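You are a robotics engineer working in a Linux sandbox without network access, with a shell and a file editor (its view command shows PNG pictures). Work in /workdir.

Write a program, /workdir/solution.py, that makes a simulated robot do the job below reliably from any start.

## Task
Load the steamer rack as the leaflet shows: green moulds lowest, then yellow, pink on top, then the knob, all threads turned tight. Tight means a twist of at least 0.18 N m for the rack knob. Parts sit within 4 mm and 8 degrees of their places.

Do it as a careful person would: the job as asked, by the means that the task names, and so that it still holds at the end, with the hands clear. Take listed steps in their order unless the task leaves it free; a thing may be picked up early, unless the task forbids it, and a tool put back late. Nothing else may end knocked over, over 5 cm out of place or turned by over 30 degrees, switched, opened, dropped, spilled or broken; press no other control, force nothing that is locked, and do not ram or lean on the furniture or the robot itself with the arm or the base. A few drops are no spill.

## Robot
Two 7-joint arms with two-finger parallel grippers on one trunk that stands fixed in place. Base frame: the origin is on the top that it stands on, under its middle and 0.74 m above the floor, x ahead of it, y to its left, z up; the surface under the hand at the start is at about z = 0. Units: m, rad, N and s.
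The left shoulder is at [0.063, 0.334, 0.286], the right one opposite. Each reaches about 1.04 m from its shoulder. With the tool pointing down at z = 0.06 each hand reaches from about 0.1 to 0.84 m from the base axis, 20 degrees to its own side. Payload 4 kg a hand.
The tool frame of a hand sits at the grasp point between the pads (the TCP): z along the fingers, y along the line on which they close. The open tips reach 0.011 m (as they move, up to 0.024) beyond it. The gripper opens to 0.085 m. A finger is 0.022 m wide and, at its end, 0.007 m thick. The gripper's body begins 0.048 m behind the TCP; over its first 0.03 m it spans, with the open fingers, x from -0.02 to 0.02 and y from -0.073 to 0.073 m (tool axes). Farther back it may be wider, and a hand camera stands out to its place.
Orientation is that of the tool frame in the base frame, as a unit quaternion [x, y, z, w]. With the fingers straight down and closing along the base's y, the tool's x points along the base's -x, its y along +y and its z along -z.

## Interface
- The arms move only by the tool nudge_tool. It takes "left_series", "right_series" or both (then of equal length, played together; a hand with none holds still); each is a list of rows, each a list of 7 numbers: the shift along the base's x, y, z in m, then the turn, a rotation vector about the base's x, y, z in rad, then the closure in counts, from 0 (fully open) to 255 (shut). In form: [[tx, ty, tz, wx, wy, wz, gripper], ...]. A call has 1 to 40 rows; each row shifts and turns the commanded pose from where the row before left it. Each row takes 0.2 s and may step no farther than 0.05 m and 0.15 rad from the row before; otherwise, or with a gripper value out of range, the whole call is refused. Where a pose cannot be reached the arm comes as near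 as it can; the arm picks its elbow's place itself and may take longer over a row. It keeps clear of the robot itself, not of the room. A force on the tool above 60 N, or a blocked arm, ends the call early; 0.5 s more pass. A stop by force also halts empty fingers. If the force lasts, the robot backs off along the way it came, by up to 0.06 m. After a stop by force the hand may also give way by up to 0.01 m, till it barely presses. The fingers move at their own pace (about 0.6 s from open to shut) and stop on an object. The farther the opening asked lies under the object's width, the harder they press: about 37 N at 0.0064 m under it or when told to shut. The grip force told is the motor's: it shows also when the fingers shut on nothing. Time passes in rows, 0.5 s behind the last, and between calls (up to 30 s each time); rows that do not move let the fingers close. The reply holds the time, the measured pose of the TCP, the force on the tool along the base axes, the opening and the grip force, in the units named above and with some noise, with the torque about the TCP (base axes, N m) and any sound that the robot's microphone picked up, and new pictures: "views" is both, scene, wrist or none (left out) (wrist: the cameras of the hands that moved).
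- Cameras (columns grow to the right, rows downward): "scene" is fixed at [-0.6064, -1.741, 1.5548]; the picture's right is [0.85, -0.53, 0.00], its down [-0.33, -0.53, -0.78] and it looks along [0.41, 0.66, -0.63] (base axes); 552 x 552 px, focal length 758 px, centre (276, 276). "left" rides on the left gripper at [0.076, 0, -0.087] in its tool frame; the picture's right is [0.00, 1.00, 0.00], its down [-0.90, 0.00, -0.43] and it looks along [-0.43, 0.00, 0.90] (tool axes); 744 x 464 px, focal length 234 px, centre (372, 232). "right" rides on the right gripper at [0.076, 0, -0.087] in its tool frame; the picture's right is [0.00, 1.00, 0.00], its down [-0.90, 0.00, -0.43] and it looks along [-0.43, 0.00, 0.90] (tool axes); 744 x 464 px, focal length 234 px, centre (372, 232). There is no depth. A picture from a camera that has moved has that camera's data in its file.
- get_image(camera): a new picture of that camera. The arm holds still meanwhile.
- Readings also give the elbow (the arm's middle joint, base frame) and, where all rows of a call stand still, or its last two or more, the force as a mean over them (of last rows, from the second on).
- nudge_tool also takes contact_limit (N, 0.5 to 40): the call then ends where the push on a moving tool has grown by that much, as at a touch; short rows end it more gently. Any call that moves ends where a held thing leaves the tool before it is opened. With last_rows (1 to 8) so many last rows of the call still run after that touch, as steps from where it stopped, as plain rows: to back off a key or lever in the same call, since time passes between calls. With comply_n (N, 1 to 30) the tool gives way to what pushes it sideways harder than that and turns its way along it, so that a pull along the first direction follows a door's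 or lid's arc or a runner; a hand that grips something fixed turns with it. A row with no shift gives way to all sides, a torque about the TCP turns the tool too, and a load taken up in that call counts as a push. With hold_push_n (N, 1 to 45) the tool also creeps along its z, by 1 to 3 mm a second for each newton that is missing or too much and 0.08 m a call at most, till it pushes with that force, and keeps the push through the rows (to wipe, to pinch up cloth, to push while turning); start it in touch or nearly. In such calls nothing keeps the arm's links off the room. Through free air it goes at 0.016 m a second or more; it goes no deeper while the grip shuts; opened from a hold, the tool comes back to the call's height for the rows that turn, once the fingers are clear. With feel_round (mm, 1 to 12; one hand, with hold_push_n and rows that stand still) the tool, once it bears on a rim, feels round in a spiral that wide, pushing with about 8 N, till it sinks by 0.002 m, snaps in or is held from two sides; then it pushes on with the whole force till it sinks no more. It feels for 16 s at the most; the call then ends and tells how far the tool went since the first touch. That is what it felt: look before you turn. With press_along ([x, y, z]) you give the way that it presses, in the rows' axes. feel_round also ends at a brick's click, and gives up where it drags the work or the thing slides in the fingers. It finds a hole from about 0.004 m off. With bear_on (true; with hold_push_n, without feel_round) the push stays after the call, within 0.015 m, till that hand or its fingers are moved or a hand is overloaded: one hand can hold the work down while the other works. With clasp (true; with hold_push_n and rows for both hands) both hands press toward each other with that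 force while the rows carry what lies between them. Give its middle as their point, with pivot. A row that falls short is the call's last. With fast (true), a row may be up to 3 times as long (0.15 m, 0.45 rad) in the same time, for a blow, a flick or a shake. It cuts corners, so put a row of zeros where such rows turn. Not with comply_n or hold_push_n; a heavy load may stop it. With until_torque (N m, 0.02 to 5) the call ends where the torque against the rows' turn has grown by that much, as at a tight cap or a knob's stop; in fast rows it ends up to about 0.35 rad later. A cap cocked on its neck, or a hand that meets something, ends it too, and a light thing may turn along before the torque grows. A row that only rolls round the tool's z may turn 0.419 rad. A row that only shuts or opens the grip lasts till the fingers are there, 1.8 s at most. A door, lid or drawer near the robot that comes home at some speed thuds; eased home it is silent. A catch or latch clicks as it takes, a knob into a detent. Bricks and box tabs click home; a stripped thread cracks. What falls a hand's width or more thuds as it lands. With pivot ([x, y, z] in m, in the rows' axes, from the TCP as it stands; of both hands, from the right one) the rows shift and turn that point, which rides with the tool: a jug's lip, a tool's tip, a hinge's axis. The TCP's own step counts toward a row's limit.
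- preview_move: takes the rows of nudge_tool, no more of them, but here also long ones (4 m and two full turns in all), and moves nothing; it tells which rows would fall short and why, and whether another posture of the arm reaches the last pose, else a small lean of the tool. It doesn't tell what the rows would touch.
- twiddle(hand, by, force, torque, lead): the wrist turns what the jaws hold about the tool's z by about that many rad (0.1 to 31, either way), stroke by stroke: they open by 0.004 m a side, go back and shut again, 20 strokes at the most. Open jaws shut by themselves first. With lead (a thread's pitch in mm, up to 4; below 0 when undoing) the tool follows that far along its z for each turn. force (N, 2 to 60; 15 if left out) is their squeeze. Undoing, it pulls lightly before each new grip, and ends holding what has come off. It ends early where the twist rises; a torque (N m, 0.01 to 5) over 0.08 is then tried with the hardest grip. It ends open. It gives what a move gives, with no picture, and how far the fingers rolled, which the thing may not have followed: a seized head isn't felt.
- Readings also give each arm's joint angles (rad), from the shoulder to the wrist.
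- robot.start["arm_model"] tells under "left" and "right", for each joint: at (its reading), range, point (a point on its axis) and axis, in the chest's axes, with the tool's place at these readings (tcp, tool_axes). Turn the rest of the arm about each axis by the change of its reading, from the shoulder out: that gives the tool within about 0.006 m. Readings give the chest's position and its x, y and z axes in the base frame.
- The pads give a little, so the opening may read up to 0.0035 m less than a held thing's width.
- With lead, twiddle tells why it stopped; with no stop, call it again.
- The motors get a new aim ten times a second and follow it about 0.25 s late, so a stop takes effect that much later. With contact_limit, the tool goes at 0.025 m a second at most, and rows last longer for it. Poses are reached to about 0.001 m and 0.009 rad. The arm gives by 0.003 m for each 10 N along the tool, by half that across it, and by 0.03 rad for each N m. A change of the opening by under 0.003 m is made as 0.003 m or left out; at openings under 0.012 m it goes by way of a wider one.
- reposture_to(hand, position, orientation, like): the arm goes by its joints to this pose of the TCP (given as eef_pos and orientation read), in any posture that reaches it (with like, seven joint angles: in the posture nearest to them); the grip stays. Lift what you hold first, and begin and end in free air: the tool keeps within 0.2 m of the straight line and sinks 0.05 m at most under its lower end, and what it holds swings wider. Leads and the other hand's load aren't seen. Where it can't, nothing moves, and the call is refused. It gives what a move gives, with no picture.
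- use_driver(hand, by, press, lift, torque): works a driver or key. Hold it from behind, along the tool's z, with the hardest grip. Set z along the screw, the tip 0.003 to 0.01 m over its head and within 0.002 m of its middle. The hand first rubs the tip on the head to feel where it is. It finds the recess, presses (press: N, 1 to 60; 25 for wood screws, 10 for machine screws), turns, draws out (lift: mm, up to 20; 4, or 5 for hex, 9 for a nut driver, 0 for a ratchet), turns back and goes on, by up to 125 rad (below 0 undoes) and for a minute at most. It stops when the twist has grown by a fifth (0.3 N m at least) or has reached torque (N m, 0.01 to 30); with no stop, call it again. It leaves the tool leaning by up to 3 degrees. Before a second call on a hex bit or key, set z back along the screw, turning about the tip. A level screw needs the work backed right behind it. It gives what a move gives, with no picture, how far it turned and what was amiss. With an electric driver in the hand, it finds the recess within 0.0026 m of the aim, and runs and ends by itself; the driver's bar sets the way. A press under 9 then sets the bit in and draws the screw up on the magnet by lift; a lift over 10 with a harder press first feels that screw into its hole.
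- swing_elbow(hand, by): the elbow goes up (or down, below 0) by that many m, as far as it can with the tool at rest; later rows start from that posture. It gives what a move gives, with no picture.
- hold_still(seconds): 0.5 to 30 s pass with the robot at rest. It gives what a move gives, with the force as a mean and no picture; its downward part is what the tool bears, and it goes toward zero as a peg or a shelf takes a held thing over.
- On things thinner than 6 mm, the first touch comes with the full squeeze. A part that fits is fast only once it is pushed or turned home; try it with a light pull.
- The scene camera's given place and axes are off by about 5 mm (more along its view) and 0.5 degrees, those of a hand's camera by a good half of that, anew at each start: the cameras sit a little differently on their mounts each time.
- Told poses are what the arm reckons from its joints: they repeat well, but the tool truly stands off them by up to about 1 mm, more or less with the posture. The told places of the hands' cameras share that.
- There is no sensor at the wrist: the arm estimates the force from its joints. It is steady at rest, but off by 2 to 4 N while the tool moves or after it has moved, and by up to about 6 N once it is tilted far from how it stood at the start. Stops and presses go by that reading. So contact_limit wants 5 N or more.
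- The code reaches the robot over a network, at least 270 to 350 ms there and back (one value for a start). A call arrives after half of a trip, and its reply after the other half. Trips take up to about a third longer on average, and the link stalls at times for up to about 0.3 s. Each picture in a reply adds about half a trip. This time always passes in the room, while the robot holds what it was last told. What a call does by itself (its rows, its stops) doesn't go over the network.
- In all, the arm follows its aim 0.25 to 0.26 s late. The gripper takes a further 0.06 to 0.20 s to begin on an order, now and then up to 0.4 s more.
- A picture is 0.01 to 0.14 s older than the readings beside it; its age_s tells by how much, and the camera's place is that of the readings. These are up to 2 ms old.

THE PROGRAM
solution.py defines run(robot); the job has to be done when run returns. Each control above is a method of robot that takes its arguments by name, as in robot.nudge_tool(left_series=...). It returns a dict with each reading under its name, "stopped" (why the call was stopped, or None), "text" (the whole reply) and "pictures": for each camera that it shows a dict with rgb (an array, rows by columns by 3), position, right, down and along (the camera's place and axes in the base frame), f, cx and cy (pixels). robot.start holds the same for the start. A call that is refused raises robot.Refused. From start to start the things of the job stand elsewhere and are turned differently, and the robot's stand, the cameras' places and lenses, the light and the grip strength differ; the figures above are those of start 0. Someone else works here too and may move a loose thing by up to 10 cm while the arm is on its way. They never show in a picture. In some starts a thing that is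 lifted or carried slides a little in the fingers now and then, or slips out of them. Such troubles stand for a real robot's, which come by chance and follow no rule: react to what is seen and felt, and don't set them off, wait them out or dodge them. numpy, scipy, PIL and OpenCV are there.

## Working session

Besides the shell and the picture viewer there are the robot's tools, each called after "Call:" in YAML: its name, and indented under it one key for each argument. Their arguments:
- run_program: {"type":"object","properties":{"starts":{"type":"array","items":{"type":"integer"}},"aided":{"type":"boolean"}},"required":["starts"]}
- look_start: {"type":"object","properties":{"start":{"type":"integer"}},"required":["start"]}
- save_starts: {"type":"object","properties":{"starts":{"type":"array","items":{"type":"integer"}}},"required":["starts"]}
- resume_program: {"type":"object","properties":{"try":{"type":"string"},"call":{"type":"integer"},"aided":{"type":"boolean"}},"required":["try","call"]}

Start 0 reads:
t: 0.0
left_eef_pos: [0.5401, -0.0615, 0.3208]
left_orientation: [0.0, 1.0, 0.0, 0.0]
left_contact_force: [0.0, 0.0, 0.0]
left_moment: [0.0, 0.0, 0.0]
left_opening: 0.0851
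left_finger_force: 0.2
left_joint angles: [0.7, 0.831, 0.068, 0.546, -0.051, 1.766, 2.477]
left_elbow: [0.3009, 0.1339, 0.5699]
right_eef_pos: [0.1637, -0.6576, 0.3336]
right_orientation: [0.0, 1.0, 0.0, 0.0]
right_contact_force: [0.0, 0.0, 0.0]
right_moment: [0.0, 0.0, 0.0]
right_opening: 0.0851
right_finger_force: 0.1
right_joint angles: [-1.497, 0.094, -0.251, 1.677, 0.023, 1.374, -1.901]
right_elbow: [0.0571, -0.3691, 0.7051]
chest position: [0.0, -0.0, 0.2857]
chest axes: [[1.0, 0.0, 0.0], [0.0, 1.0, 0.0], [0.0, 0.0, 1.0]]
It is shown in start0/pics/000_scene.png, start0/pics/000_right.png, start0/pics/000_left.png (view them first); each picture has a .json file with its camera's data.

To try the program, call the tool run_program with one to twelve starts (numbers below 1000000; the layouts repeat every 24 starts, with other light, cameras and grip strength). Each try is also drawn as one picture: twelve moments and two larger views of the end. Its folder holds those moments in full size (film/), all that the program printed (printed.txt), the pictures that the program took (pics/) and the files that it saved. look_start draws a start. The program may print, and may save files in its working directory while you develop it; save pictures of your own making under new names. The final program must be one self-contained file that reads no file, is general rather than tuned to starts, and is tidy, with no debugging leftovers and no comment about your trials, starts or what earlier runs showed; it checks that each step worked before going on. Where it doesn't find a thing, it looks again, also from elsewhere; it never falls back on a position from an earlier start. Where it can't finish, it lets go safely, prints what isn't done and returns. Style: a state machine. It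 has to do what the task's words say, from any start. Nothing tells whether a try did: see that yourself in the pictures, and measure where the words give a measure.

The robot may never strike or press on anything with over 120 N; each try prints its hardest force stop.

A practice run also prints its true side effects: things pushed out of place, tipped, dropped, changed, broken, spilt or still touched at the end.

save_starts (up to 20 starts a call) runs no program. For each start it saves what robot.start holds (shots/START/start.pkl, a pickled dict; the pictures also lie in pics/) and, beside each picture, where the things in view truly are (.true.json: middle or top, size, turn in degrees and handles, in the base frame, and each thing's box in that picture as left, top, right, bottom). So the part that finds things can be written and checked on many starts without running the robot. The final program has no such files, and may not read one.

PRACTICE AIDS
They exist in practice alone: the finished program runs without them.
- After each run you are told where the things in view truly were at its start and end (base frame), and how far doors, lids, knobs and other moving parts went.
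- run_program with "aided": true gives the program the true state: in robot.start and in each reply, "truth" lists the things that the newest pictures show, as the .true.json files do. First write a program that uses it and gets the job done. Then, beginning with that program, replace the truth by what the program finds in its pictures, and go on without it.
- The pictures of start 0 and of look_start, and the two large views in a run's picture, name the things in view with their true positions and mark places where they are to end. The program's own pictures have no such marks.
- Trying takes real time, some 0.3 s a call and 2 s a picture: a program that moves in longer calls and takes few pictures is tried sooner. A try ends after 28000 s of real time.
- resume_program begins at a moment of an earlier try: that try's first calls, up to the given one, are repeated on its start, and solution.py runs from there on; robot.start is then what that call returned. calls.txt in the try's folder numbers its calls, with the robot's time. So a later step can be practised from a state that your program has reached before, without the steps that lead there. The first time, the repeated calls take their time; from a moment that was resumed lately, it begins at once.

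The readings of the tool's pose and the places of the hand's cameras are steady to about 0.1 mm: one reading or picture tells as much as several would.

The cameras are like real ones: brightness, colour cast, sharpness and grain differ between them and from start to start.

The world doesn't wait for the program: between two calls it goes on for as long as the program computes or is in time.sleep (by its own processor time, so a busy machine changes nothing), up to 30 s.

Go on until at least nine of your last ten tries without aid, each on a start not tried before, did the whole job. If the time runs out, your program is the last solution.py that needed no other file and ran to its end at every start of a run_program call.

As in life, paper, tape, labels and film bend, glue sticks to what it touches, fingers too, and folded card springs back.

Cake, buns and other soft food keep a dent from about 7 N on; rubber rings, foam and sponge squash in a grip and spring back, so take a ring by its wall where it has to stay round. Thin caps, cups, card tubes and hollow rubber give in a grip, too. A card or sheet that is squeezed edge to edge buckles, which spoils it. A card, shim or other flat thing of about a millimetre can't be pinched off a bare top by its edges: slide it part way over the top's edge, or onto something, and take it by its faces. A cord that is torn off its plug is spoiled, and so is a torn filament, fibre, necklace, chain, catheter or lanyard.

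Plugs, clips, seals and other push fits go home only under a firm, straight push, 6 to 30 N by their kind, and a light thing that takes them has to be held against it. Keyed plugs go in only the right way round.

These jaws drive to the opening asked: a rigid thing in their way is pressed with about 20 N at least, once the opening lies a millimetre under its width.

```bash
cd /workdir; ls -laR . | head -50; cat start0/pics/*.json; nproc; free -g; python3 -c "import numpy, scipy, cv2, PIL; print(numpy.__version__, scipy.__version__, cv2.__version__, PIL.__version__)"; python3 --version
```

```text
.:
total 16
drwxr-xr-x  4 agent agent 4096 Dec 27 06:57 .
drwxr-xr-x 22 root  root  4096 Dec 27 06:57 ..
drwxr-xr-x  2 agent agent 4096 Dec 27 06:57 pics
drwxr-xr-x  3 agent agent 4096 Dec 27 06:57 start0

./pics:
total 8
drwxr-xr-x 2 agent agent 4096 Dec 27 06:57 .
drwxr-xr-x 4 agent agent 4096 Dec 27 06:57 ..

./start0:
total 12
drwxr-xr-x 3 agent agent 4096 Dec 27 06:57 .
drwxr-xr-x 4 agent agent 4096 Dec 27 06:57 ..
drwxr-xr-x 2 agent agent 4096 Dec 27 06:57 pics

./start0/pics:
total 1364
drwxr-xr-x 2 agent agent   4096 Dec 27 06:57 .
drwxr-xr-x 3 agent agent   4096 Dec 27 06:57 ..
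-rw-r--r-- 1 agent agent    197 Jan  1  1970 000_left.json
-rw-r--r-- 1 agent agent 401746 Jan  1  1970 000_left.png
-rw-r--r-- 1 agent agent    196 Jan  1  1970 000_right.json
-rw-r--r-- 1 agent agent 492088 Jan  1  1970 000_right.png
-rw-r--r-- 1 agent agent    198 Jan  1  1970 000_scene.json
-rw-r--r-- 1 agent agent 473449 Jan  1  1970 000_scene.png
{"position": [0.4638, -0.0606, 0.4075], "right": [-0.0019, 1.0, -0.0009], "down": [0.9027, 0.002, 0.4301], "along": [0.4301, -0.0001, -0.9027], "f": 234.1, "cx": 372.0, "cy": 232.0, "age_s": 0.032}{"position": [0.087, -0.6575, 0.4208], "right": [-0.0018, 1.0, -0.0007], "down": [0.9027, 0.0019, 0.4303], "along": [0.4303, 0.0003, -0.9026], "f": 234.1, "cx": 372.0, "cy": 232.0, "age_s": 0.049}{"position": [-0.6064, -1.741, 1.5548], "right": [0.8471, -0.5315, 0.0], "down": [-0.3344, -0.5329, -0.7773], "along": [0.4131, 0.6584, -0.6292], "f": 758.3, "cx": 276.0, "cy": 276.0, "age_s": 0.08}2
               total        used        free      shared  buff/cache   available
Mem:               3           0           3           0           0           3
Swap:              0           0           0
2.3.5 1.16.1 4.12.0 12.3.0
Python 3.13.15
```

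View /workdir/start0/pics/000_scene.png

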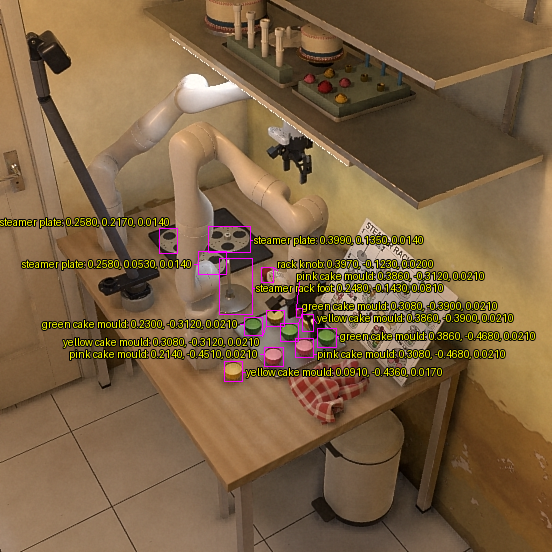

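View /workdir/start0/pics/000_left.png

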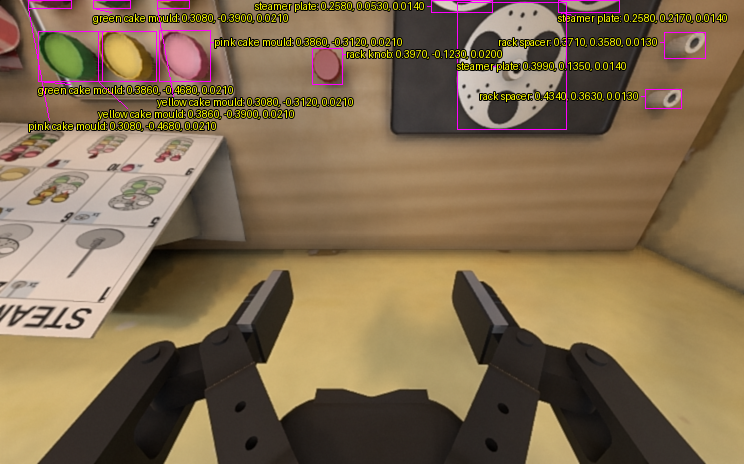

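View /workdir/start0/pics/000_right.png

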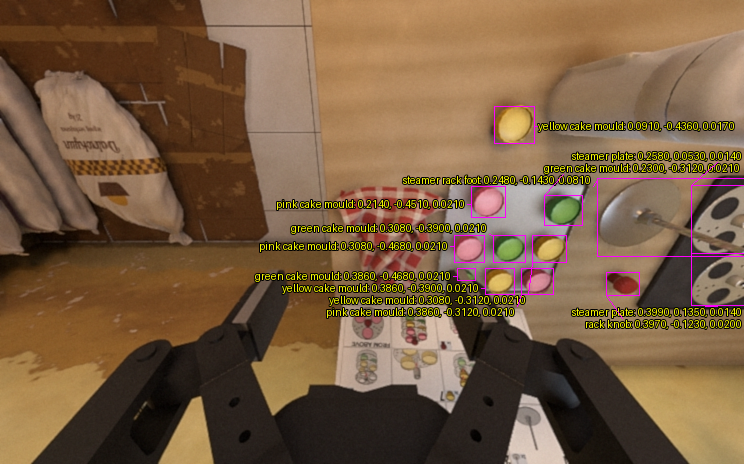

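Call:
save_starts:
  starts: [0,1,2,3,4,5,6,7,8,9,10,11]

```text
shots/0: start.pkl, pics/000_scene.true.json, pics/000_right.true.json, pics/000_left.true.json
shots/1: start.pkl, pics/000_scene.true.json, pics/000_right.true.json, pics/000_left.true.json
shots/2: start.pkl, pics/000_scene.true.json, pics/000_right.true.json, pics/000_left.true.json
shots/3: start.pkl, pics/000_scene.true.json, pics/000_right.true.json, pics/000_left.true.json
shots/4: start.pkl, pics/000_scene.true.json, pics/000_right.true.json, pics/000_left.true.json
shots/5: start.pkl, pics/000_scene.true.json, pics/000_right.true.json, pics/000_left.true.json
shots/6: start.pkl, pics/000_scene.true.json, pics/000_right.true.json, pics/000_left.true.json
shots/7: start.pkl, pics/000_scene.true.json, pics/000_right.true.json, pics/000_left.true.json
shots/8: start.pkl, pics/000_scene.true.json, pics/000_right.true.json, pics/000_left.true.json
shots/9: start.pkl, pics/000_scene.true.json, pics/000_right.true.json, pics/000_left.true.json
shots/10: start.pkl, pics/000_scene.true.json, pics/000_right.true.json, pics/000_left.true.json
shots/11: start.pkl, pics/000_scene.true.json, pics/000_right.true.json, pics/000_left.true.json
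```

Call:
save_starts:
  starts: [12,13,14,15,16,17,18,19,20,21,22,23]

```text
shots/12: start.pkl, pics/000_scene.true.json, pics/000_right.true.json, pics/000_left.true.json
shots/13: start.pkl, pics/000_scene.true.json, pics/000_right.true.json, pics/000_left.true.json
shots/14: start.pkl, pics/000_scene.true.json, pics/000_right.true.json, pics/000_left.true.json
shots/15: start.pkl, pics/000_scene.true.json, pics/000_right.true.json, pics/000_left.true.json
shots/16: start.pkl, pics/000_scene.true.json, pics/000_right.true.json, pics/000_left.true.json
shots/17: start.pkl, pics/000_scene.true.json, pics/000_right.true.json, pics/000_left.true.json
shots/18: start.pkl, pics/000_scene.true.json, pics/000_right.true.json, pics/000_left.true.json
shots/19: start.pkl, pics/000_scene.true.json, pics/000_right.true.json, pics/000_left.true.json
shots/20: start.pkl, pics/000_scene.true.json, pics/000_right.true.json, pics/000_left.true.json
shots/21: start.pkl, pics/000_scene.true.json, pics/000_right.true.json, pics/000_left.true.json
shots/22: start.pkl, pics/000_scene.true.json, pics/000_right.true.json, pics/000_left.true.json
shots/23: start.pkl, pics/000_scene.true.json, pics/000_right.true.json, pics/000_left.true.json
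```

```bash
cd /workdir; ls shots/0 shots/0/pics; python3 -c "
import json
for c in ['scene','left','right']:
    d=json.load(open(f'shots/0/pics/000_{c}.true.json'))
    print(c, type(d))
    for x in (d if isinstance(d,list) else d.items()): print('  ',x)
import pickle
s=pickle.load(open('shots/0/start.pkl','rb'))
for k,v in s.items():
    if k!='pictures': print(k, v)
    else:
        for c,p in v.items(): print(c,{a:(b if a!='rgb' else b.shape) for a,b in p.items()})
"
```

```text
shots/0:
pics
start.pkl

shots/0/pics:
000_left.json
000_left.png
000_left.true.json
000_right.json
000_right.png
000_right.true.json
000_scene.json
000_scene.png
000_scene.true.json
scene <class 'dict'>
   ('time_s', 0.0)
   ('things', [{'name': 'steamer rack foot', 'centre': [0.248, -0.143, 0.081], 'size': [0.14, 0.14, 0.162], 'yaw': -149.0, 'tilt': 0, 'foot_top_z': [0.0, 0.162], 'box': [219, 258, 252, 314]}, {'name': 'steamer plate', 'centre': [0.258, 0.217, 0.014], 'size': [0.151, 0.151, 0.02], 'yaw': -90.0, 'tilt': 0, 'foot_top_z': [0.004, 0.024], 'box': [159, 228, 177, 253]}, {'name': 'green cake mould', 'centre': [0.308, -0.39, 0.021], 'size': [0.052, 0.052, 0.034], 'yaw': -90.0, 'tilt': 0, 'foot_top_z': [0.004, 0.038], 'box': [280, 323, 298, 341]}, {'name': 'green cake mould', 'centre': [0.23, -0.312, 0.021], 'size': [0.052, 0.052, 0.034], 'yaw': -90.0, 'tilt': 0, 'foot_top_z': [0.004, 0.038], 'box': [244, 317, 262, 335]}, {'name': 'green cake mould', 'centre': [0.386, -0.468, 0.021], 'size': [0.052, 0.052, 0.034], 'yaw': -90.0, 'tilt': 0, 'foot_top_z': [0.004, 0.038], 'box': [317, 328, 336, 347]}, {'name': 'rack spacer', 'centre': [0.371, 0.358, 0.013], 'size': [0.022, 0.021, 0.026], 'yaw': -156.0, 'tilt': 0, 'foot_top_z': [0.0, 0.026]}, {'name': 'steamer plate', 'centre': [0.258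, 0.053, 0.014], 'size': [0.151, 0.151, 0.02], 'yaw': -90.0, 'tilt': 0, 'foot_top_z': [0.004, 0.024], 'box': [198, 251, 226, 274]}, {'name': 'yellow cake mould', 'centre': [0.091, -0.436, 0.017], 'size': [0.052, 0.052, 0.034], 'yaw': -104.0, 'tilt': 0, 'foot_top_z': [0.0, 0.034], 'box': [224, 361, 242, 381]}, {'name': 'yellow cake mould', 'centre': [0.308, -0.312, 0.021], 'size': [0.052, 0.052, 0.034], 'yaw': -90.0, 'tilt': 0, 'foot_top_z': [0.004, 0.038], 'box': [266, 310, 284, 326]}, {'name': 'yellow cake mould', 'centre': [0.386, -0.39, 0.021], 'size': [0.052, 0.052, 0.034], 'yaw': -90.0, 'tilt': 0, 'foot_top_z': [0.004, 0.038], 'box': [302, 314, 313, 331]}, {'name': 'rack spacer', 'centre': [0.434, 0.363, 0.013], 'size': [0.022, 0.021, 0.026], 'yaw': 168.0, 'tilt': 0, 'foot_top_z': [0.0, 0.026]}, {'name': 'steamer plate', 'centre': [0.399, 0.135, 0.014], 'size': [0.151, 0.151, 0.02], 'yaw': -90.0, 'tilt': 0, 'foot_top_z': [0.004, 0.024], 'box': [208, 226, 250, 252]}, {'name': 'pink cake mould', 'centre': [0.214, -0.451, 0.021], 'size': [0.052, 0.052, 0.034], 'yaw': 169.0, 'tilt': 0, 'foot_top_z': [0.004, 0.038], 'box': [264, 347, 283, 366]}, {'name': 'pink cake mould', 'centre': [0.308, -0.468, 0.021], 'size': [0.052, 0.052, 0.034], 'yaw': -90.0, 'tilt': 0, 'foot_top_z': [0.004, 0.038], 'box': [295, 338, 313, 357]}, {'name': 'pink cake mould', 'centre': [0.386, -0.312, 0.021], 'size': [0.052, 0.052, 0.034], 'yaw': -90.0, 'tilt': 0, 'foot_top_z': [0.004, 0.038], 'box': [296, 308, 302, 317]}, {'name': 'rack knob', 'centre': [0.397, -0.123, 0.02], 'size': [0.038, 0.038, 0.04], 'yaw': 35.0, 'tilt': 0, 'foot_top_z': [0.0, 0.04], 'box': [261, 267, 273, 282]}])
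left <class 'dict'>
   ('time_s', 0.0)
   ('things', [{'name': 'steamer rack foot', 'centre': [0.248, -0.143, 0.081], 'size': [0.14, 0.14, 0.162], 'yaw': -149.0, 'tilt': 0, 'foot_top_z': [0.0, 0.162]}, {'name': 'steamer plate', 'centre': [0.258, 0.217, 0.014], 'size': [0.151, 0.151, 0.02], 'yaw': -90.0, 'tilt': 0, 'foot_top_z': [0.004, 0.024], 'box': [558, 0, 619, 12]}, {'name': 'green cake mould', 'centre': [0.308, -0.39, 0.021], 'size': [0.052, 0.052, 0.034], 'yaw': -90.0, 'tilt': 0, 'foot_top_z': [0.004, 0.038], 'box': [93, 0, 130, 8]}, {'name': 'green cake mould', 'centre': [0.23, -0.312, 0.021], 'size': [0.052, 0.052, 0.034], 'yaw': -90.0, 'tilt': 0, 'foot_top_z': [0.004, 0.038]}, {'name': 'green cake mould', 'centre': [0.386, -0.468, 0.021], 'size': [0.052, 0.052, 0.034], 'yaw': -90.0, 'tilt': 0, 'foot_top_z': [0.004, 0.038], 'box': [38, 31, 102, 81]}, {'name': 'rack spacer', 'centre': [0.371, 0.358, 0.013], 'size': [0.022, 0.021, 0.026], 'yaw': -156.0, 'tilt': 0, 'foot_top_z': [0.0, 0.026], 'box': [664, 32, 705, 58]}, {'name': 'steamer plate', 'centre': [0.258, 0.053, 0.014], 'size': [0.151, 0.151, 0.02], 'yaw': -90.0, 'tilt': 0, 'foot_top_z': [0.004, 0.024], 'box': [431, 0, 492, 12]}, {'name': 'yellow cake mould', 'centre': [0.091, -0.436, 0.017], 'size': [0.052, 0.052, 0.034], 'yaw': -104.0, 'tilt': 0, 'foot_top_z': [0.0, 0.034]}, {'name': 'yellow cake mould', 'centre': [0.308, -0.312, 0.021], 'size': [0.052, 0.052, 0.034], 'yaw': -90.0, 'tilt': 0, 'foot_top_z': [0.004, 0.038], 'box': [157, 0, 189, 8]}, {'name': 'yellow cake mould', 'centre': [0.386, -0.39, 0.021], 'size': [0.052, 0.052, 0.034], 'yaw': -90.0, 'tilt': 0, 'foot_top_z': [0.004, 0.038], 'box': [98, 31, 156, 81]}, {'name': 'rack spacer', 'centre': [0.434, 0.363, 0.013], 'size': [0.022, 0.021, 0.026],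 'yaw': 168.0, 'tilt': 0, 'foot_top_z': [0.0, 0.026], 'box': [645, 89, 681, 108]}, {'name': 'steamer plate', 'centre': [0.399, 0.135, 0.014], 'size': [0.151, 0.151, 0.02], 'yaw': -90.0, 'tilt': 0, 'foot_top_z': [0.004, 0.024], 'box': [457, 2, 566, 129]}, {'name': 'pink cake mould', 'centre': [0.214, -0.451, 0.021], 'size': [0.052, 0.052, 0.034], 'yaw': 169.0, 'tilt': 0, 'foot_top_z': [0.004, 0.038]}, {'name': 'pink cake mould', 'centre': [0.308, -0.468, 0.021], 'size': [0.052, 0.052, 0.034], 'yaw': -90.0, 'tilt': 0, 'foot_top_z': [0.004, 0.038], 'box': [28, 0, 71, 8]}, {'name': 'pink cake mould', 'centre': [0.386, -0.312, 0.021], 'size': [0.052, 0.052, 0.034], 'yaw': -90.0, 'tilt': 0, 'foot_top_z': [0.004, 0.038], 'box': [159, 30, 210, 81]}, {'name': 'rack knob', 'centre': [0.397, -0.123, 0.02], 'size': [0.038, 0.038, 0.04], 'yaw': 35.0, 'tilt': 0, 'foot_top_z': [0.0, 0.04], 'box': [312, 48, 342, 84]}])
right <class 'dict'>
   ('time_s', 0.0)
   ('things', [{'name': 'steamer rack foot', 'centre': [0.248, -0.143, 0.081], 'size': [0.14, 0.14, 0.162], 'yaw': -149.0, 'tilt': 0, 'foot_top_z': [0.0, 0.162], 'box': [597, 178, 744, 256]}, {'name': 'steamer plate', 'centre': [0.258, 0.217, 0.014], 'size': [0.151, 0.151, 0.02], 'yaw': -90.0, 'tilt': 0, 'foot_top_z': [0.004, 0.024]}, {'name': 'green cake mould', 'centre': [0.308, -0.39, 0.021], 'size': [0.052, 0.052, 0.034], 'yaw': -90.0, 'tilt': 0, 'foot_top_z': [0.004, 0.038], 'box': [493, 235, 525, 262]}, {'name': 'green cake mould', 'centre': [0.23, -0.312, 0.021], 'size': [0.052, 0.052, 0.034], 'yaw': -90.0, 'tilt': 0, 'foot_top_z': [0.004, 0.038], 'box': [544, 195, 582, 225]}, {'name': 'green cake mould', 'centre': [0.386, -0.468, 0.021], 'size': [0.052, 0.052, 0.034], 'yaw': -90.0, 'tilt': 0, 'foot_top_z': [0.004, 0.038], 'box':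 [457, 268, 475, 280]}, {'name': 'rack spacer', 'centre': [0.371, 0.358, 0.013], 'size': [0.022, 0.021, 0.026], 'yaw': -156.0, 'tilt': 0, 'foot_top_z': [0.0, 0.026]}, {'name': 'steamer plate', 'centre': [0.258, 0.053, 0.014], 'size': [0.151, 0.151, 0.02], 'yaw': -90.0, 'tilt': 0, 'foot_top_z': [0.004, 0.024], 'box': [691, 185, 744, 253]}, {'name': 'yellow cake mould', 'centre': [0.091, -0.436, 0.017], 'size': [0.052, 0.052, 0.034], 'yaw': -104.0, 'tilt': 0, 'foot_top_z': [0.0, 0.034], 'box': [494, 106, 534, 143]}, {'name': 'yellow cake mould', 'centre': [0.308, -0.312, 0.021], 'size': [0.052, 0.052, 0.034], 'yaw': -90.0, 'tilt': 0, 'foot_top_z': [0.004, 0.038], 'box': [532, 235, 566, 262]}, {'name': 'yellow cake mould', 'centre': [0.386, -0.39, 0.021], 'size': [0.052, 0.052, 0.034], 'yaw': -90.0, 'tilt': 0, 'foot_top_z': [0.004, 0.038], 'box': [485, 268, 514, 294]}, {'name': 'rack spacer', 'centre': [0.434, 0.363, 0.013], 'size': [0.022, 0.021, 0.026], 'yaw': 168.0, 'tilt': 0, 'foot_top_z': [0.0, 0.026]}, {'name': 'steamer plate', 'centre': [0.399, 0.135, 0.014], 'size': [0.151, 0.151, 0.02], 'yaw': -90.0, 'tilt': 0, 'foot_top_z': [0.004, 0.024], 'box': [691, 253, 744, 305]}, {'name': 'pink cake mould', 'centre': [0.214, -0.451, 0.021], 'size': [0.052, 0.052, 0.034], 'yaw': 169.0, 'tilt': 0, 'foot_top_z': [0.004, 0.038], 'box': [471, 186, 505, 217]}, {'name': 'pink cake mould', 'centre': [0.308, -0.468, 0.021], 'size': [0.052, 0.052, 0.034], 'yaw': -90.0, 'tilt': 0, 'foot_top_z': [0.004, 0.038], 'box': [454, 235, 484, 262]}, {'name': 'pink cake mould', 'centre': [0.386, -0.312, 0.021], 'size': [0.052, 0.052, 0.034], 'yaw': -90.0, 'tilt': 0, 'foot_top_z': [0.004, 0.038], 'box': [521, 268, 553, 294]}, {'name': 'rack knob', 'centre': [0.397, -0.123, 0.02], 'size': [0.038, 0.038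, 0.04], 'yaw': 35.0, 'tilt': 0, 'foot_top_z': [0.0, 0.04], 'box': [606, 272, 639, 295]}])
stopped None
text t: 0.0
left_eef_pos: [0.5401, -0.0615, 0.3208]
left_orientation: [0.0, 1.0, 0.0, 0.0]
left_contact_force: [0.0, 0.0, 0.0]
left_moment: [0.0, 0.0, 0.0]
left_opening: 0.0851
left_finger_force: 0.2
left_joint angles: [0.7, 0.831, 0.068, 0.546, -0.051, 1.766, 2.477]
left_elbow: [0.3009, 0.1339, 0.5699]
right_eef_pos: [0.1637, -0.6576, 0.3336]
right_orientation: [0.0, 1.0, 0.0, 0.0]
right_contact_force: [0.0, 0.0, 0.0]
right_moment: [0.0, 0.0, 0.0]
right_opening: 0.0851
right_finger_force: 0.1
right_joint angles: [-1.497, 0.094, -0.251, 1.677, 0.023, 1.374, -1.901]
right_elbow: [0.0571, -0.3691, 0.7051]
chest position: [0.0, -0.0, 0.2857]
chest axes: [[1.0, 0.0, 0.0], [0.0, 1.0, 0.0], [0.0, 0.0, 1.0]]
t 0.0
left_eef_pos [0.5401, -0.0615, 0.3208]
left_orientation [0.0, 1.0, 0.0, 0.0]
left_contact_force [0.0, 0.0, 0.0]
left_moment [0.0, 0.0, 0.0]
left_opening 0.0851
left_finger_force 0.2
left_joint angles [0.7, 0.831, 0.068, 0.546, -0.051, 1.766, 2.477]
left_elbow [0.3009, 0.1339, 0.5699]
right_eef_pos [0.1637, -0.6576, 0.3336]
right_orientation [0.0, 1.0, 0.0, 0.0]
right_contact_force [0.0, 0.0, 0.0]
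right_moment [0.0, 0.0, 0.0]
right_opening 0.0851
right_finger_force 0.1
right_joint angles [-1.497, 0.094, -0.251, 1.677, 0.023, 1.374, -1.901]
right_elbow [0.0571, -0.3691, 0.7051]
chest position [0.0, -0.0, 0.2857]
chest axes [[1.0, 0.0, 0.0], [0.0, 1.0, 0.0], [0.0, 0.0, 1.0]]
scene {'position': array([-0.6064, -1.741 ,  1.5548]), 'right': array([ 0.8471, -0.5315,  0.    ]), 'down': array([-0.3344, -0.5329, -0.7773]), 'along': array([ 0.4131,  0.6584, -0.6292]), 'f': 758.3, 'cx': 276.0, 'cy': 276.0, 'age_s': 0.08, 'rgb': (552, 552, 3)}
right {'position': array([ 0.087 , -0.6575,  0.4208]), 'right': array([-1.8e-03,  1.0e+00, -7.0e-04]), 'down': array([0.9027, 0.0019, 0.4303]), 'along': array([ 4.303e-01,  3.000e-04, -9.026e-01]), 'f': 234.1, 'cx': 372.0, 'cy': 232.0, 'age_s': 0.049, 'rgb': (464, 744, 3)}
left {'position': array([ 0.4638, -0.0606,  0.4075]), 'right': array([-1.9e-03,  1.0e+00, -9.0e-04]), 'down': array([0.9027, 0.002 , 0.4301]), 'along': array([ 4.301e-01, -1.000e-04, -9.027e-01]), 'f': 234.1, 'cx': 372.0, 'cy': 232.0, 'age_s': 0.032, 'rgb': (464, 744, 3)}
arm_model {'left': {'at': [0.6997, 0.8299, 0.06754, 0.54576, -0.05061, 1.76645, 2.47732], 'range': [[-3.05433, 3.05433], [-2.19911, 2.19911], [-3.05433, 3.05433], [0.03491, 2.53073], [-3.05433, 3.05433], [-2.04204, 2.04204], [-3.05433, 3.05433]], 'point': [[0.06, 0.33, -0.1283], [0.0635, 0.3341, 0.0], [0.1863, 0.239, 0.142], [0.3012, 0.134, 0.2837], [0.4583, 0.0029, 0.324], [0.54, -0.0612, 0.3446], [0.54, -0.0614, 0.1771]], 'axis': [[0.0, 0.0, -1.0], [0.644, 0.765, 0.0], [0.5645, -0.4752, 0.6749], [0.6077, 0.7926, 0.0498], [0.7724, -0.6045, 0.1947], [0.6163, 0.7875, 0.0002], [0.0003, 0.0, -1.0]], 'slides': [False, False, False, False, False, False, False], 'tcp': [0.54, -0.0614, 0.0351], 'tool_axes':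 [[-1.0, -0.0003, -0.0003], [-0.0003, 1.0, 0.0], [0.0003, 0.0, -1.0]]}, 'right': {'at': [-1.49679, 0.0946, -0.25168, 1.67744, 0.02356, 1.37305, -1.90014], 'range': [[-3.05433, 3.05433], [-2.19911, 2.19911], [-3.05433, 3.05433], [0.03491, 2.53073], [-3.05433, 3.05433], [-2.04204, 2.04204], [-3.05433, 3.05433]], 'point': [[0.06, -0.33, -0.1283], [0.0546, -0.3304, 0.0], [0.0498, -0.3507, 0.2095], [0.0573, -0.3685, 0.4191], [0.1294, -0.5598, 0.3782], [0.1632, -0.658, 0.3573], [0.1634, -0.6579, 0.1899]], 'axis': [[0.0, 0.0, 1.0], [0.9973, 0.074, 0.0], [-0.007, 0.0943, -0.9955], [0.9475, 0.319, 0.0235], [-0.3172, 0.9277, 0.1969], [0.9463, 0.3234, 0.0005], [-0.0003, -0.0005, 1.0]], 'slides': [False, False, False, False, False, False, False], 'tcp': [0.1635, -0.6578, 0.0478], 'tool_axes': [[-1.0, 0.0001, -0.0003], [0.0001, 1.0, 0.0005], [0.0003, 0.0005, -1.0]]}}
```

```bash
cd /workdir; cat > summ.py <<'E'
import json,pickle,numpy as np
for s in range(24):
    d=json.load(open(f'shots/{s}/pics/000_scene.true.json'))
    st=pickle.load(open(f'shots/{s}/start.pkl','rb'))
    print('==',s,'L',st['left_eef_pos'],st['left_orientation'],'R',st['right_eef_pos'],st['right_orientation'],'chest',st['chest position'], 'f',st['pictures']['left']['f'],st['pictures']['right']['f'])
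    for t in sorted(d['things'],key=lambda t:t['name']):
        print('   ',t['name'],t['centre'],t['size'],t['yaw'],t['tilt'],t['foot_top_z'], {k:v for k,v in t.items() if k not in('name','centre','size','yaw','tilt','foot_top_z','box')})
E
python3 summ.py | head -150
python3 -c "
from PIL import Image
for k in range(4):
    im=Image.new('RGB',(552*3,552*2))
    for i in range(6):
        im.paste(Image.open(f'shots/{k*6+i}/pics/000_scene.png'),((i%3)*552,(i//3)*552))
    im.save(f'pics/m_scene{k}.png')
"
```

```text
== 0 L [0.5401, -0.0615, 0.3208] [0.0, 1.0, 0.0, 0.0] R [0.1637, -0.6576, 0.3336] [0.0, 1.0, 0.0, 0.0] chest [0.0, -0.0, 0.2857] f 234.1 234.1
    green cake mould [0.308, -0.39, 0.021] [0.052, 0.052, 0.034] -90.0 0 [0.004, 0.038] {}
    green cake mould [0.23, -0.312, 0.021] [0.052, 0.052, 0.034] -90.0 0 [0.004, 0.038] {}
    green cake mould [0.386, -0.468, 0.021] [0.052, 0.052, 0.034] -90.0 0 [0.004, 0.038] {}
    pink cake mould [0.214, -0.451, 0.021] [0.052, 0.052, 0.034] 169.0 0 [0.004, 0.038] {}
    pink cake mould [0.308, -0.468, 0.021] [0.052, 0.052, 0.034] -90.0 0 [0.004, 0.038] {}
    pink cake mould [0.386, -0.312, 0.021] [0.052, 0.052, 0.034] -90.0 0 [0.004, 0.038] {}
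    rack knob [0.397, -0.123, 0.02] [0.038, 0.038, 0.04] 35.0 0 [0.0, 0.04] {}
    rack spacer [0.371, 0.358, 0.013] [0.022, 0.021, 0.026] -156.0 0 [0.0, 0.026] {}
    rack spacer [0.434, 0.363, 0.013] [0.022, 0.021, 0.026] 168.0 0 [0.0, 0.026] {}
    steamer plate [0.258, 0.217, 0.014] [0.151, 0.151, 0.02] -90.0 0 [0.004, 0.024] {}
    steamer plate [0.258, 0.053, 0.014] [0.151, 0.151, 0.02] -90.0 0 [0.004, 0.024] {}
    steamer plate [0.399, 0.135, 0.014] [0.151, 0.151, 0.02] -90.0 0 [0.004, 0.024] {}
    steamer rack foot [0.248, -0.143, 0.081] [0.14, 0.14, 0.162] -149.0 0 [0.0, 0.162] {}
    yellow cake mould [0.091, -0.436, 0.017] [0.052, 0.052, 0.034] -104.0 0 [0.0, 0.034] {}
    yellow cake mould [0.308, -0.312, 0.021] [0.052, 0.052, 0.034] -90.0 0 [0.004, 0.038] {}
    yellow cake mould [0.386, -0.39, 0.021] [0.052, 0.052, 0.034] -90.0 0 [0.004, 0.038] {}
== 1 L [0.5403, -0.0596, 0.31] [0.0, 1.0, 0.0, 0.0] R [0.2064, -0.3144, 0.3461] [0.001, 1.0, 0.0, 0.0] chest [0.0, -0.0001, 0.2858] f 234.1 234.1
    green cake mould [0.258, -0.44, 0.021] [0.052, 0.052, 0.034] -90.0 0 [0.004, 0.038] {}
    green cake mould [0.186, -0.341, 0.021] [0.052, 0.052, 0.034] -92.0 0 [0.004, 0.038] {}
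    green cake mould [0.336, -0.518, 0.021] [0.052, 0.052, 0.034] -90.0 0 [0.004, 0.038] {}
    pink cake mould [-0.012, -0.425, 0.017] [0.052, 0.052, 0.034] 56.0 0 [0.0, 0.034] {}
    pink cake mould [0.258, -0.518, 0.021] [0.052, 0.052, 0.034] -90.0 0 [0.004, 0.038] {}
    pink cake mould [0.336, -0.362, 0.021] [0.052, 0.052, 0.034] -90.0 0 [0.004, 0.038] {}
    rack knob [0.372, -0.223, 0.02] [0.038, 0.038, 0.04] 148.0 0 [0.0, 0.04] {}
    rack spacer [0.409, 0.287, 0.013] [0.022, 0.021, 0.026] -148.0 0 [0.0, 0.026] {}
    rack spacer [0.32, 0.287, 0.013] [0.022, 0.021, 0.026] -126.0 0 [0.0, 0.026] {}
    steamer plate [0.196, 0.164, 0.014] [0.151, 0.151, 0.02] -90.0 0 [0.004, 0.024] {}
    steamer plate [0.196, 0.0, 0.014] [0.151, 0.151, 0.02] -90.0 0 [0.004, 0.024] {}
    steamer plate [0.337, 0.082, 0.014] [0.151, 0.151, 0.02] -90.0 0 [0.004, 0.024] {}
    steamer rack foot [0.193, -0.212, 0.081] [0.14, 0.14, 0.162] 100.0 0 [0.0, 0.162] {}
    yellow cake mould [0.18, -0.518, 0.021] [0.052, 0.052, 0.034] -90.0 0 [0.004, 0.038] {}
    yellow cake mould [0.258, -0.362, 0.021] [0.052, 0.052, 0.034] -90.0 0 [0.004, 0.038] {}
    yellow cake mould [0.336, -0.44, 0.021] [0.052, 0.052, 0.034] -90.0 0 [0.004, 0.038] {}
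== 2 L [0.5204, 0.1567, 0.2477] [0.0, 1.0, 0.0, 0.0] R [0.4373, -0.3233, 0.2796] [0.001, 1.0, 0.0, 0.001] chest [0.0, -0.0001, 0.2858] f 234.1 234.1
    green cake mould [0.241, -0.235, 0.021] [0.052, 0.052, 0.034] 6.0 0 [0.004, 0.038] {}
    green cake mould [0.336, -0.318, 0.021] [0.052, 0.052, 0.034] -90.0 0 [0.004, 0.038] {}
    pink cake mould [-0.003, -0.23, 0.017] [0.052, 0.052, 0.034] -125.0 0 [0.0, 0.034] {}
    pink cake mould [0.258, -0.318, 0.021] [0.052, 0.052, 0.034] -90.0 0 [0.004, 0.038] {}
    pink cake mould [0.336, -0.162, 0.021] [0.052, 0.052, 0.034] -90.0 0 [0.004, 0.038] {}
    rack knob [0.373, 0.134, 0.024] [0.038, 0.038, 0.04] 131.0 0 [0.004, 0.044] {}
    rack spacer [0.23, 0.492, 0.013] [0.022, 0.021, 0.026] -102.0 0 [0.0, 0.026] {}
    rack spacer [0.354, 0.506, 0.013] [0.022, 0.021, 0.026] 25.0 0 [0.0, 0.026] {}
    steamer leaflet [0.497, -0.348, 0.133] [0.42, 0.193, 0.265] -89.0 0 [0.0, 0.265] {}
    steamer plate [0.208, 0.367, 0.014] [0.151, 0.151, 0.02] -90.0 0 [0.004, 0.024] {}
    steamer plate [0.208, 0.203, 0.014] [0.151, 0.151, 0.02] -90.0 0 [0.004, 0.024] {}
    steamer plate [0.349, 0.285, 0.014] [0.151, 0.151, 0.02] -90.0 0 [0.004, 0.024] {}
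    steamer rack foot [0.239, -0.014, 0.081] [0.14, 0.14, 0.162] 89.0 0 [0.0, 0.162] {}
    yellow cake mould [0.18, -0.318, 0.021] [0.052, 0.052, 0.034] -90.0 0 [0.004, 0.038] {}
    yellow cake mould [0.258, -0.162, 0.021] [0.052, 0.052, 0.034] -90.0 0 [0.004, 0.038] {}
    yellow cake mould [0.336, -0.24, 0.021] [0.052, 0.052, 0.034] -90.0 0 [0.004, 0.038] {}
== 3 L [0.5435, -0.0082, 0.2851] [0.001, 1.0, 0.0, 0.0] R [0.4085, -0.6261, 0.3096] [0.002, 1.0, 0.0, -0.001] chest [-0.0002, 0.0001, 0.2857] f 234.1 234.1
    green cake mould [0.358, -0.44, 0.021] [0.052, 0.052, 0.034] -90.0 0 [0.004, 0.038] {}
    green cake mould [0.261, -0.35, 0.021] [0.052, 0.052, 0.034] 78.0 0 [0.004, 0.038] {}
    green cake mould [0.436, -0.518, 0.021] [0.052, 0.052, 0.034] -90.0 0 [0.004, 0.038] {}
    pink cake mould [0.28, -0.44, 0.021] [0.052, 0.052, 0.034] -90.0 0 [0.004, 0.038] {}
    pink cake mould [0.358, -0.518, 0.021] [0.052, 0.052, 0.034] -90.0 0 [0.004, 0.038] {}
    pink cake mould [0.436, -0.362, 0.021] [0.052, 0.052, 0.034] -90.0 0 [0.004, 0.038] {}
    rack knob [0.451, -0.188, 0.02] [0.038, 0.038, 0.04] 101.0 0 [0.0, 0.04] {}
    rack spacer [0.469, 0.189, 0.017] [0.022, 0.021, 0.026] 179.0 0 [0.004, 0.03] {}
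    rack spacer [0.512, 0.294, 0.013] [0.022, 0.021, 0.026] 59.0 0 [0.0, 0.026] {}
    steamer plate [0.292, 0.166, 0.014] [0.151, 0.151, 0.02] -90.0 0 [0.004, 0.024] {}
    steamer plate [0.291, 0.002, 0.014] [0.151, 0.151, 0.02] -90.0 0 [0.004, 0.024] {}
    steamer plate [0.432, 0.083, 0.014] [0.151, 0.151, 0.02] -90.0 0 [0.004, 0.024] {}
    steamer rack foot [0.328, -0.22, 0.081] [0.14, 0.14, 0.162] -95.0 0 [0.0, 0.162] {}
    yellow cake mould [0.171, -0.445, 0.017] [0.052, 0.052, 0.034] -96.0 0 [0.0, 0.034] {}
    yellow cake mould [0.358, -0.362, 0.021] [0.052, 0.052, 0.034] -90.0 0 [0.004, 0.038] {}
    yellow cake mould [0.436, -0.44, 0.021] [0.052, 0.052, 0.034] -90.0 0 [0.004, 0.038] {}
== 4 L [0.3758, -0.0119, 0.2524] [0.002, 1.0, 0.0, 0.001] R [0.4047, -0.6096, 0.2506] [0.0, 1.0, 0.0, 0.0] chest [-0.0001, 0.0, 0.2857] f 234.1 234.1
    green cake mould [0.308, -0.39, 0.021] [0.052, 0.052, 0.034] -90.0 0 [0.004, 0.038] {}
    green cake mould [0.216, -0.288, 0.021] [0.052, 0.052, 0.034] 11.0 0 [0.004, 0.038] {}
    green cake mould [0.386, -0.468, 0.021] [0.052, 0.052, 0.034] -90.0 0 [0.004, 0.038] {}
    pink cake mould [0.23, -0.39, 0.021] [0.052, 0.052, 0.034] -90.0 0 [0.004, 0.038] {}
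    pink cake mould [0.308, -0.468, 0.021] [0.052, 0.052, 0.034] -90.0 0 [0.004, 0.038] {}
    pink cake mould [0.386, -0.312, 0.021] [0.052, 0.052, 0.034] -90.0 0 [0.004, 0.038] {}
    rack knob [0.425, -0.129, 0.02] [0.038, 0.038, 0.04] 108.0 0 [0.0, 0.04] {}
    rack spacer [0.406, 0.29, 0.017] [0.022, 0.021, 0.026] 124.0 0 [0.004, 0.03] {}
    rack spacer [0.346, 0.354, 0.013] [0.022, 0.021, 0.026] 1.0 0 [0.0, 0.026] {}
    steamer plate [0.251, 0.221, 0.014] [0.151, 0.151, 0.02] -89.0 0 [0.004, 0.024] {}
    steamer plate [0.253, 0.057, 0.014] [0.151, 0.151, 0.02] -89.0 0 [0.004, 0.024] {}
    steamer plate [0.393, 0.14, 0.014] [0.151, 0.151, 0.02] -89.0 0 [0.004, 0.024] {}
    steamer rack foot [0.3, -0.139, 0.081] [0.14, 0.14, 0.162] -94.0 0 [0.0, 0.162] {}
    yellow cake mould [0.063, -0.492, 0.017] [0.052, 0.052, 0.034] -8.0 0 [0.0, 0.034] {}
    yellow cake mould [0.308, -0.312, 0.021] [0.052, 0.052, 0.034] -90.0 0 [0.004, 0.038] {}
    yellow cake mould [0.386, -0.39, 0.021] [0.052, 0.052, 0.034] -90.0 0 [0.004, 0.038] {}
== 5 L [0.4465, 0.1088, 0.2496] [0.0, 1.0, 0.0, 0.0] R [0.4575, -0.2927, 0.3274] [0.0, 1.0, -0.001, 0.0] chest [0.0001, 0.0001, 0.2857] f 234.1 234.1
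    green cake mould [0.358, -0.24, 0.021] [0.052, 0.052, 0.034] -90.0 0 [0.004, 0.038] {}
    green cake mould [0.28, -0.162, 0.021] [0.052, 0.052, 0.034] -90.0 0 [0.004, 0.038] {}
    green cake mould [0.436, -0.318, 0.021] [0.052, 0.052, 0.034] -90.0 0 [0.004, 0.038] {}
    pink cake mould [0.162, -0.307, 0.017] [0.052, 0.052, 0.034] 119.0 0 [0.0, 0.034] {}
    pink cake mould [0.358, -0.318, 0.021] [0.052, 0.052, 0.034] -90.0 0 [0.004, 0.038] {}
    pink cake mould [0.436, -0.162, 0.021] [0.052, 0.052, 0.034] -90.0 0 [0.004, 0.038] {}
    rack knob [0.426, 0.158, 0.024] [0.038, 0.038, 0.04] 126.0 0 [0.004, 0.044] {}
    rack spacer [0.408, 0.516, 0.013] [0.022, 0.021, 0.026] 163.0 0 [0.0, 0.026] {}
    rack spacer [0.438, 0.402, 0.017] [0.022, 0.021, 0.026] -1.0 0 [0.004, 0.03] {}
    steamer plate [0.308, 0.367, 0.014] [0.151, 0.151, 0.02] -90.0 0 [0.004, 0.024] {}
    steamer plate [0.308, 0.203, 0.014] [0.151, 0.151, 0.02] -90.0 0 [0.004, 0.024] {}
    steamer plate [0.449, 0.285, 0.014] [0.151, 0.151, 0.02] -90.0 0 [0.004, 0.024] {}
    steamer rack foot [0.401, 0.001, 0.081] [0.14, 0.14, 0.162] -87.0 0 [0.0, 0.162] {}
    yellow cake mould [0.173, -0.211, 0.017] [0.052, 0.052, 0.034] -72.0 0 [0.0, 0.034] {}
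    yellow cake mould [0.358, -0.162, 0.021] [0.052, 0.052, 0.034] -90.0 0 [0.004, 0.038] {}
    yellow cake mould [0.451, -0.236, 0.021] [0.052, 0.052, 0.034] -30.0 0 [0.004, 0.038] {}
== 6 L [0.4419, 0.1271, 0.2808] [0.001, 1.0, 0.0, 0.0] R [0.4379, -0.322, 0.2709] [0.001, 1.0, 0.0, 0.0] chest [0.0, -0.0, 0.2859] f 234.1 234.1
    green cake mould [0.258, -0.24, 0.021] [0.052, 0.052, 0.034] -90.0 0 [0.004, 0.038] {}
    green cake mould [0.181, -0.185, 0.021] [0.052, 0.052, 0.034] 99.0 0 [0.004, 0.038] {}
    green cake mould [0.336, -0.318, 0.021] [0.052, 0.052, 0.034] -90.0 0 [0.004, 0.038] {}
    pink cake mould [0.059, -0.204, 0.017] [0.052, 0.052, 0.034] -2.0 0 [0.0, 0.034] {}
    pink cake mould [0.258, -0.318, 0.021] [0.052, 0.052, 0.034] -90.0 0 [0.004, 0.038] {}
    pink cake mould [0.336, -0.162, 0.021] [0.052, 0.052, 0.034] -90.0 0 [0.004, 0.038] {}
    rack knob [0.352, 0.138, 0.024] [0.038, 0.038, 0.04] -125.0 0 [0.004, 0.044] {}
    rack spacer [0.37, 0.534, 0.013] [0.022, 0.021, 0.026] 178.0 0 [0.0, 0.026] {}
    rack spacer [0.353, 0.48, 0.013] [0.022, 0.021, 0.026] -75.0 0 [0.0, 0.026] {}
    steamer plate [0.208, 0.367, 0.014] [0.151, 0.151, 0.02] -90.0 0 [0.004, 0.024] {}
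    steamer plate [0.208, 0.203, 0.014] [0.151, 0.151, 0.02] -90.0 0 [0.004, 0.024] {}
    steamer plate [0.349, 0.285, 0.014] [0.151, 0.151, 0.02] -90.0 0 [0.004, 0.024] {}
    steamer rack foot [0.19, 0.004, 0.081] [0.14, 0.14, 0.162] 113.0 0 [0.0, 0.162] {}
    yellow cake mould [-0.019, -0.25, 0.017] [0.052, 0.052, 0.034] -4.0 0 [0.0, 0.034] {}
    yellow cake mould [0.258, -0.162, 0.021] [0.052, 0.052, 0.034] -90.0 0 [0.004, 0.038] {}
    yellow cake mould [0.336, -0.24, 0.021] [0.052, 0.052, 0.034] -90.0 0 [0.004, 0.038] {}
== 7 L [0.4336, 0.154, 0.2838] [-0.001, 1.0, 0.0, 0.001] R [0.4638, -0.2835, 0.3029] [0.001, 1.0, 0.0, 0.001] chest [-0.0001, -0.0002, 0.2858] f 234.1 234.1
    green cake mould [0.358, -0.24, 0.021] [0.052, 0.052, 0.034] -90.0 0 [0.004, 0.038] {}
    green cake mould [0.28, -0.162, 0.021] [0.052, 0.052, 0.034] -90.0 0 [0.004, 0.038] {}
    green cake mould [0.452, -0.311, 0.021] [0.052, 0.052, 0.034] 166.0 0 [0.004, 0.038] {}
    pink cake mould [0.272, -0.235, 0.021] [0.052, 0.052, 0.034] -7.0 0 [0.004, 0.038] {}
    pink cake mould [0.358, -0.318, 0.021] [0.052, 0.052, 0.034] -90.0 0 [0.004, 0.038] {}
    pink cake mould [0.459, -0.154, 0.021] [0.052, 0.052, 0.034] -38.0 0 [0.004, 0.038] {}
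    rack knob [0.463, 0.165, 0.024] [0.038, 0.038, 0.04] -90.0 0 [0.004, 0.044] {}
    rack spacer [0.358, 0.537, 0.013] [0.022, 0.021, 0.026] -117.0 0 [0.0, 0.026] {}
    rack spacer [0.504, 0.497, 0.013] [0.022, 0.021, 0.026] -67.0 0 [0.0, 0.026] {}
    steamer plate [0.308, 0.367, 0.014] [0.151, 0.151, 0.02] -90.0 0 [0.004, 0.024] {}
    steamer plate [0.308, 0.203, 0.014] [0.151, 0.151, 0.02] -90.0 0 [0.004, 0.024] {}
    steamer plate [0.449, 0.285, 0.014] [0.151, 0.151, 0.02] -90.0 0 [0.004, 0.024] {}
    steamer rack foot [0.404, 0.001, 0.081] [0.14, 0.14, 0.162] -52.0 0 [0.0, 0.162] {}
    yellow cake mould [0.28, -0.318, 0.021] [0.052, 0.052, 0.034] -90.0 0 [0.004, 0.038] {}
    yellow cake mould [0.358, -0.162, 0.021] [0.052, 0.052, 0.034] -90.0 0 [0.004, 0.038] {}
    yellow cake mould [0.436, -0.24, 0.021] [0.052, 0.052, 0.034] -90.0 0 [0.004, 0.038] {}
== 8 L [0.45, 0.0947, 0.2995] [0.0, 1.0, 0.0, 0.001] R [0.4703, -0.2721, 0.2943] [0.001, 1.0, 0.0, 0.0] chest [0.0001, -0.0002, 0.2859] f 234.1 234.1
    green cake mould [0.358, -0.24, 0.021] [0.052, 0.052, 0.034] -90.0 0 [0.004, 0.038] {}
    green cake mould [0.27, -0.159, 0.021] [0.052, 0.052, 0.034] 7.0 0 [0.004, 0.038] {}
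    green cake mould [0.436, -0.318, 0.021] [0.052, 0.052, 0.034] -90.0 0 [0.004, 0.038] {}
    pink cake mould [0.28, -0.24, 0.021] [0.052, 0.052, 0.034] -90.0 0 [0.004, 0.038] {}
    pink cake mould [0.358, -0.318, 0.021] [0.052, 0.052, 0.034] -90.0 0 [0.004, 0.038] {}
    pink cake mould [0.436, -0.162, 0.021] [0.052, 0.052, 0.034] -90.0 0 [0.004, 0.038] {}
    rack knob [0.455, 0.168, 0.024] [0.038, 0.038, 0.04] -88.0 0 [0.004, 0.044] {}
    rack spacer [0.403, 0.537, 0.013] [0.022, 0.021, 0.026] 153.0 0 [0.0, 0.026] {}
    rack spacer [0.49, 0.431, 0.017] [0.022, 0.021, 0.026] 145.0 0 [0.004, 0.03] {}
    steamer plate [0.292, 0.364, 0.014] [0.151, 0.151, 0.02] -88.0 0 [0.004, 0.024] {}
    steamer plate [0.299, 0.2, 0.014] [0.151, 0.151, 0.02] -88.0 0 [0.004, 0.024] {}
    steamer plate [0.436, 0.287, 0.014] [0.151, 0.151, 0.02] -88.0 0 [0.004, 0.024] {}
    steamer rack foot [0.404, -0.005, 0.081] [0.14, 0.14, 0.162] 57.0 0 [0.0, 0.162] {}Traceback (most recent call last):
  File "/workdir/summ.py", line 7, in <module>
    print('   ',t['name'],t['centre'],t['size'],t['yaw'],t['tilt'],t['foot_top_z'], {k:v for k,v in t.items() if k not in('name','centre','size','yaw','tilt','foot_top_z','box')})
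    ~~~~~^^^^^^^^^^^^^^^^^^^^^^^^^^^^^^^^^^^^^^^^^^^^^^^^^^^^^^^^^^^^^^^^^^^^^^^^^^^^^^^^^^^^^^^^^^^^^^^^^^^^^^^^^^^^^^^^^^^^^^^^^^^^^^^^^^^^^^^^^^^^^^^^^^^^^^^^^^^^^^^^^^^^^^^^^^
BrokenPipeError: [Errno 32] Broken pipe
```

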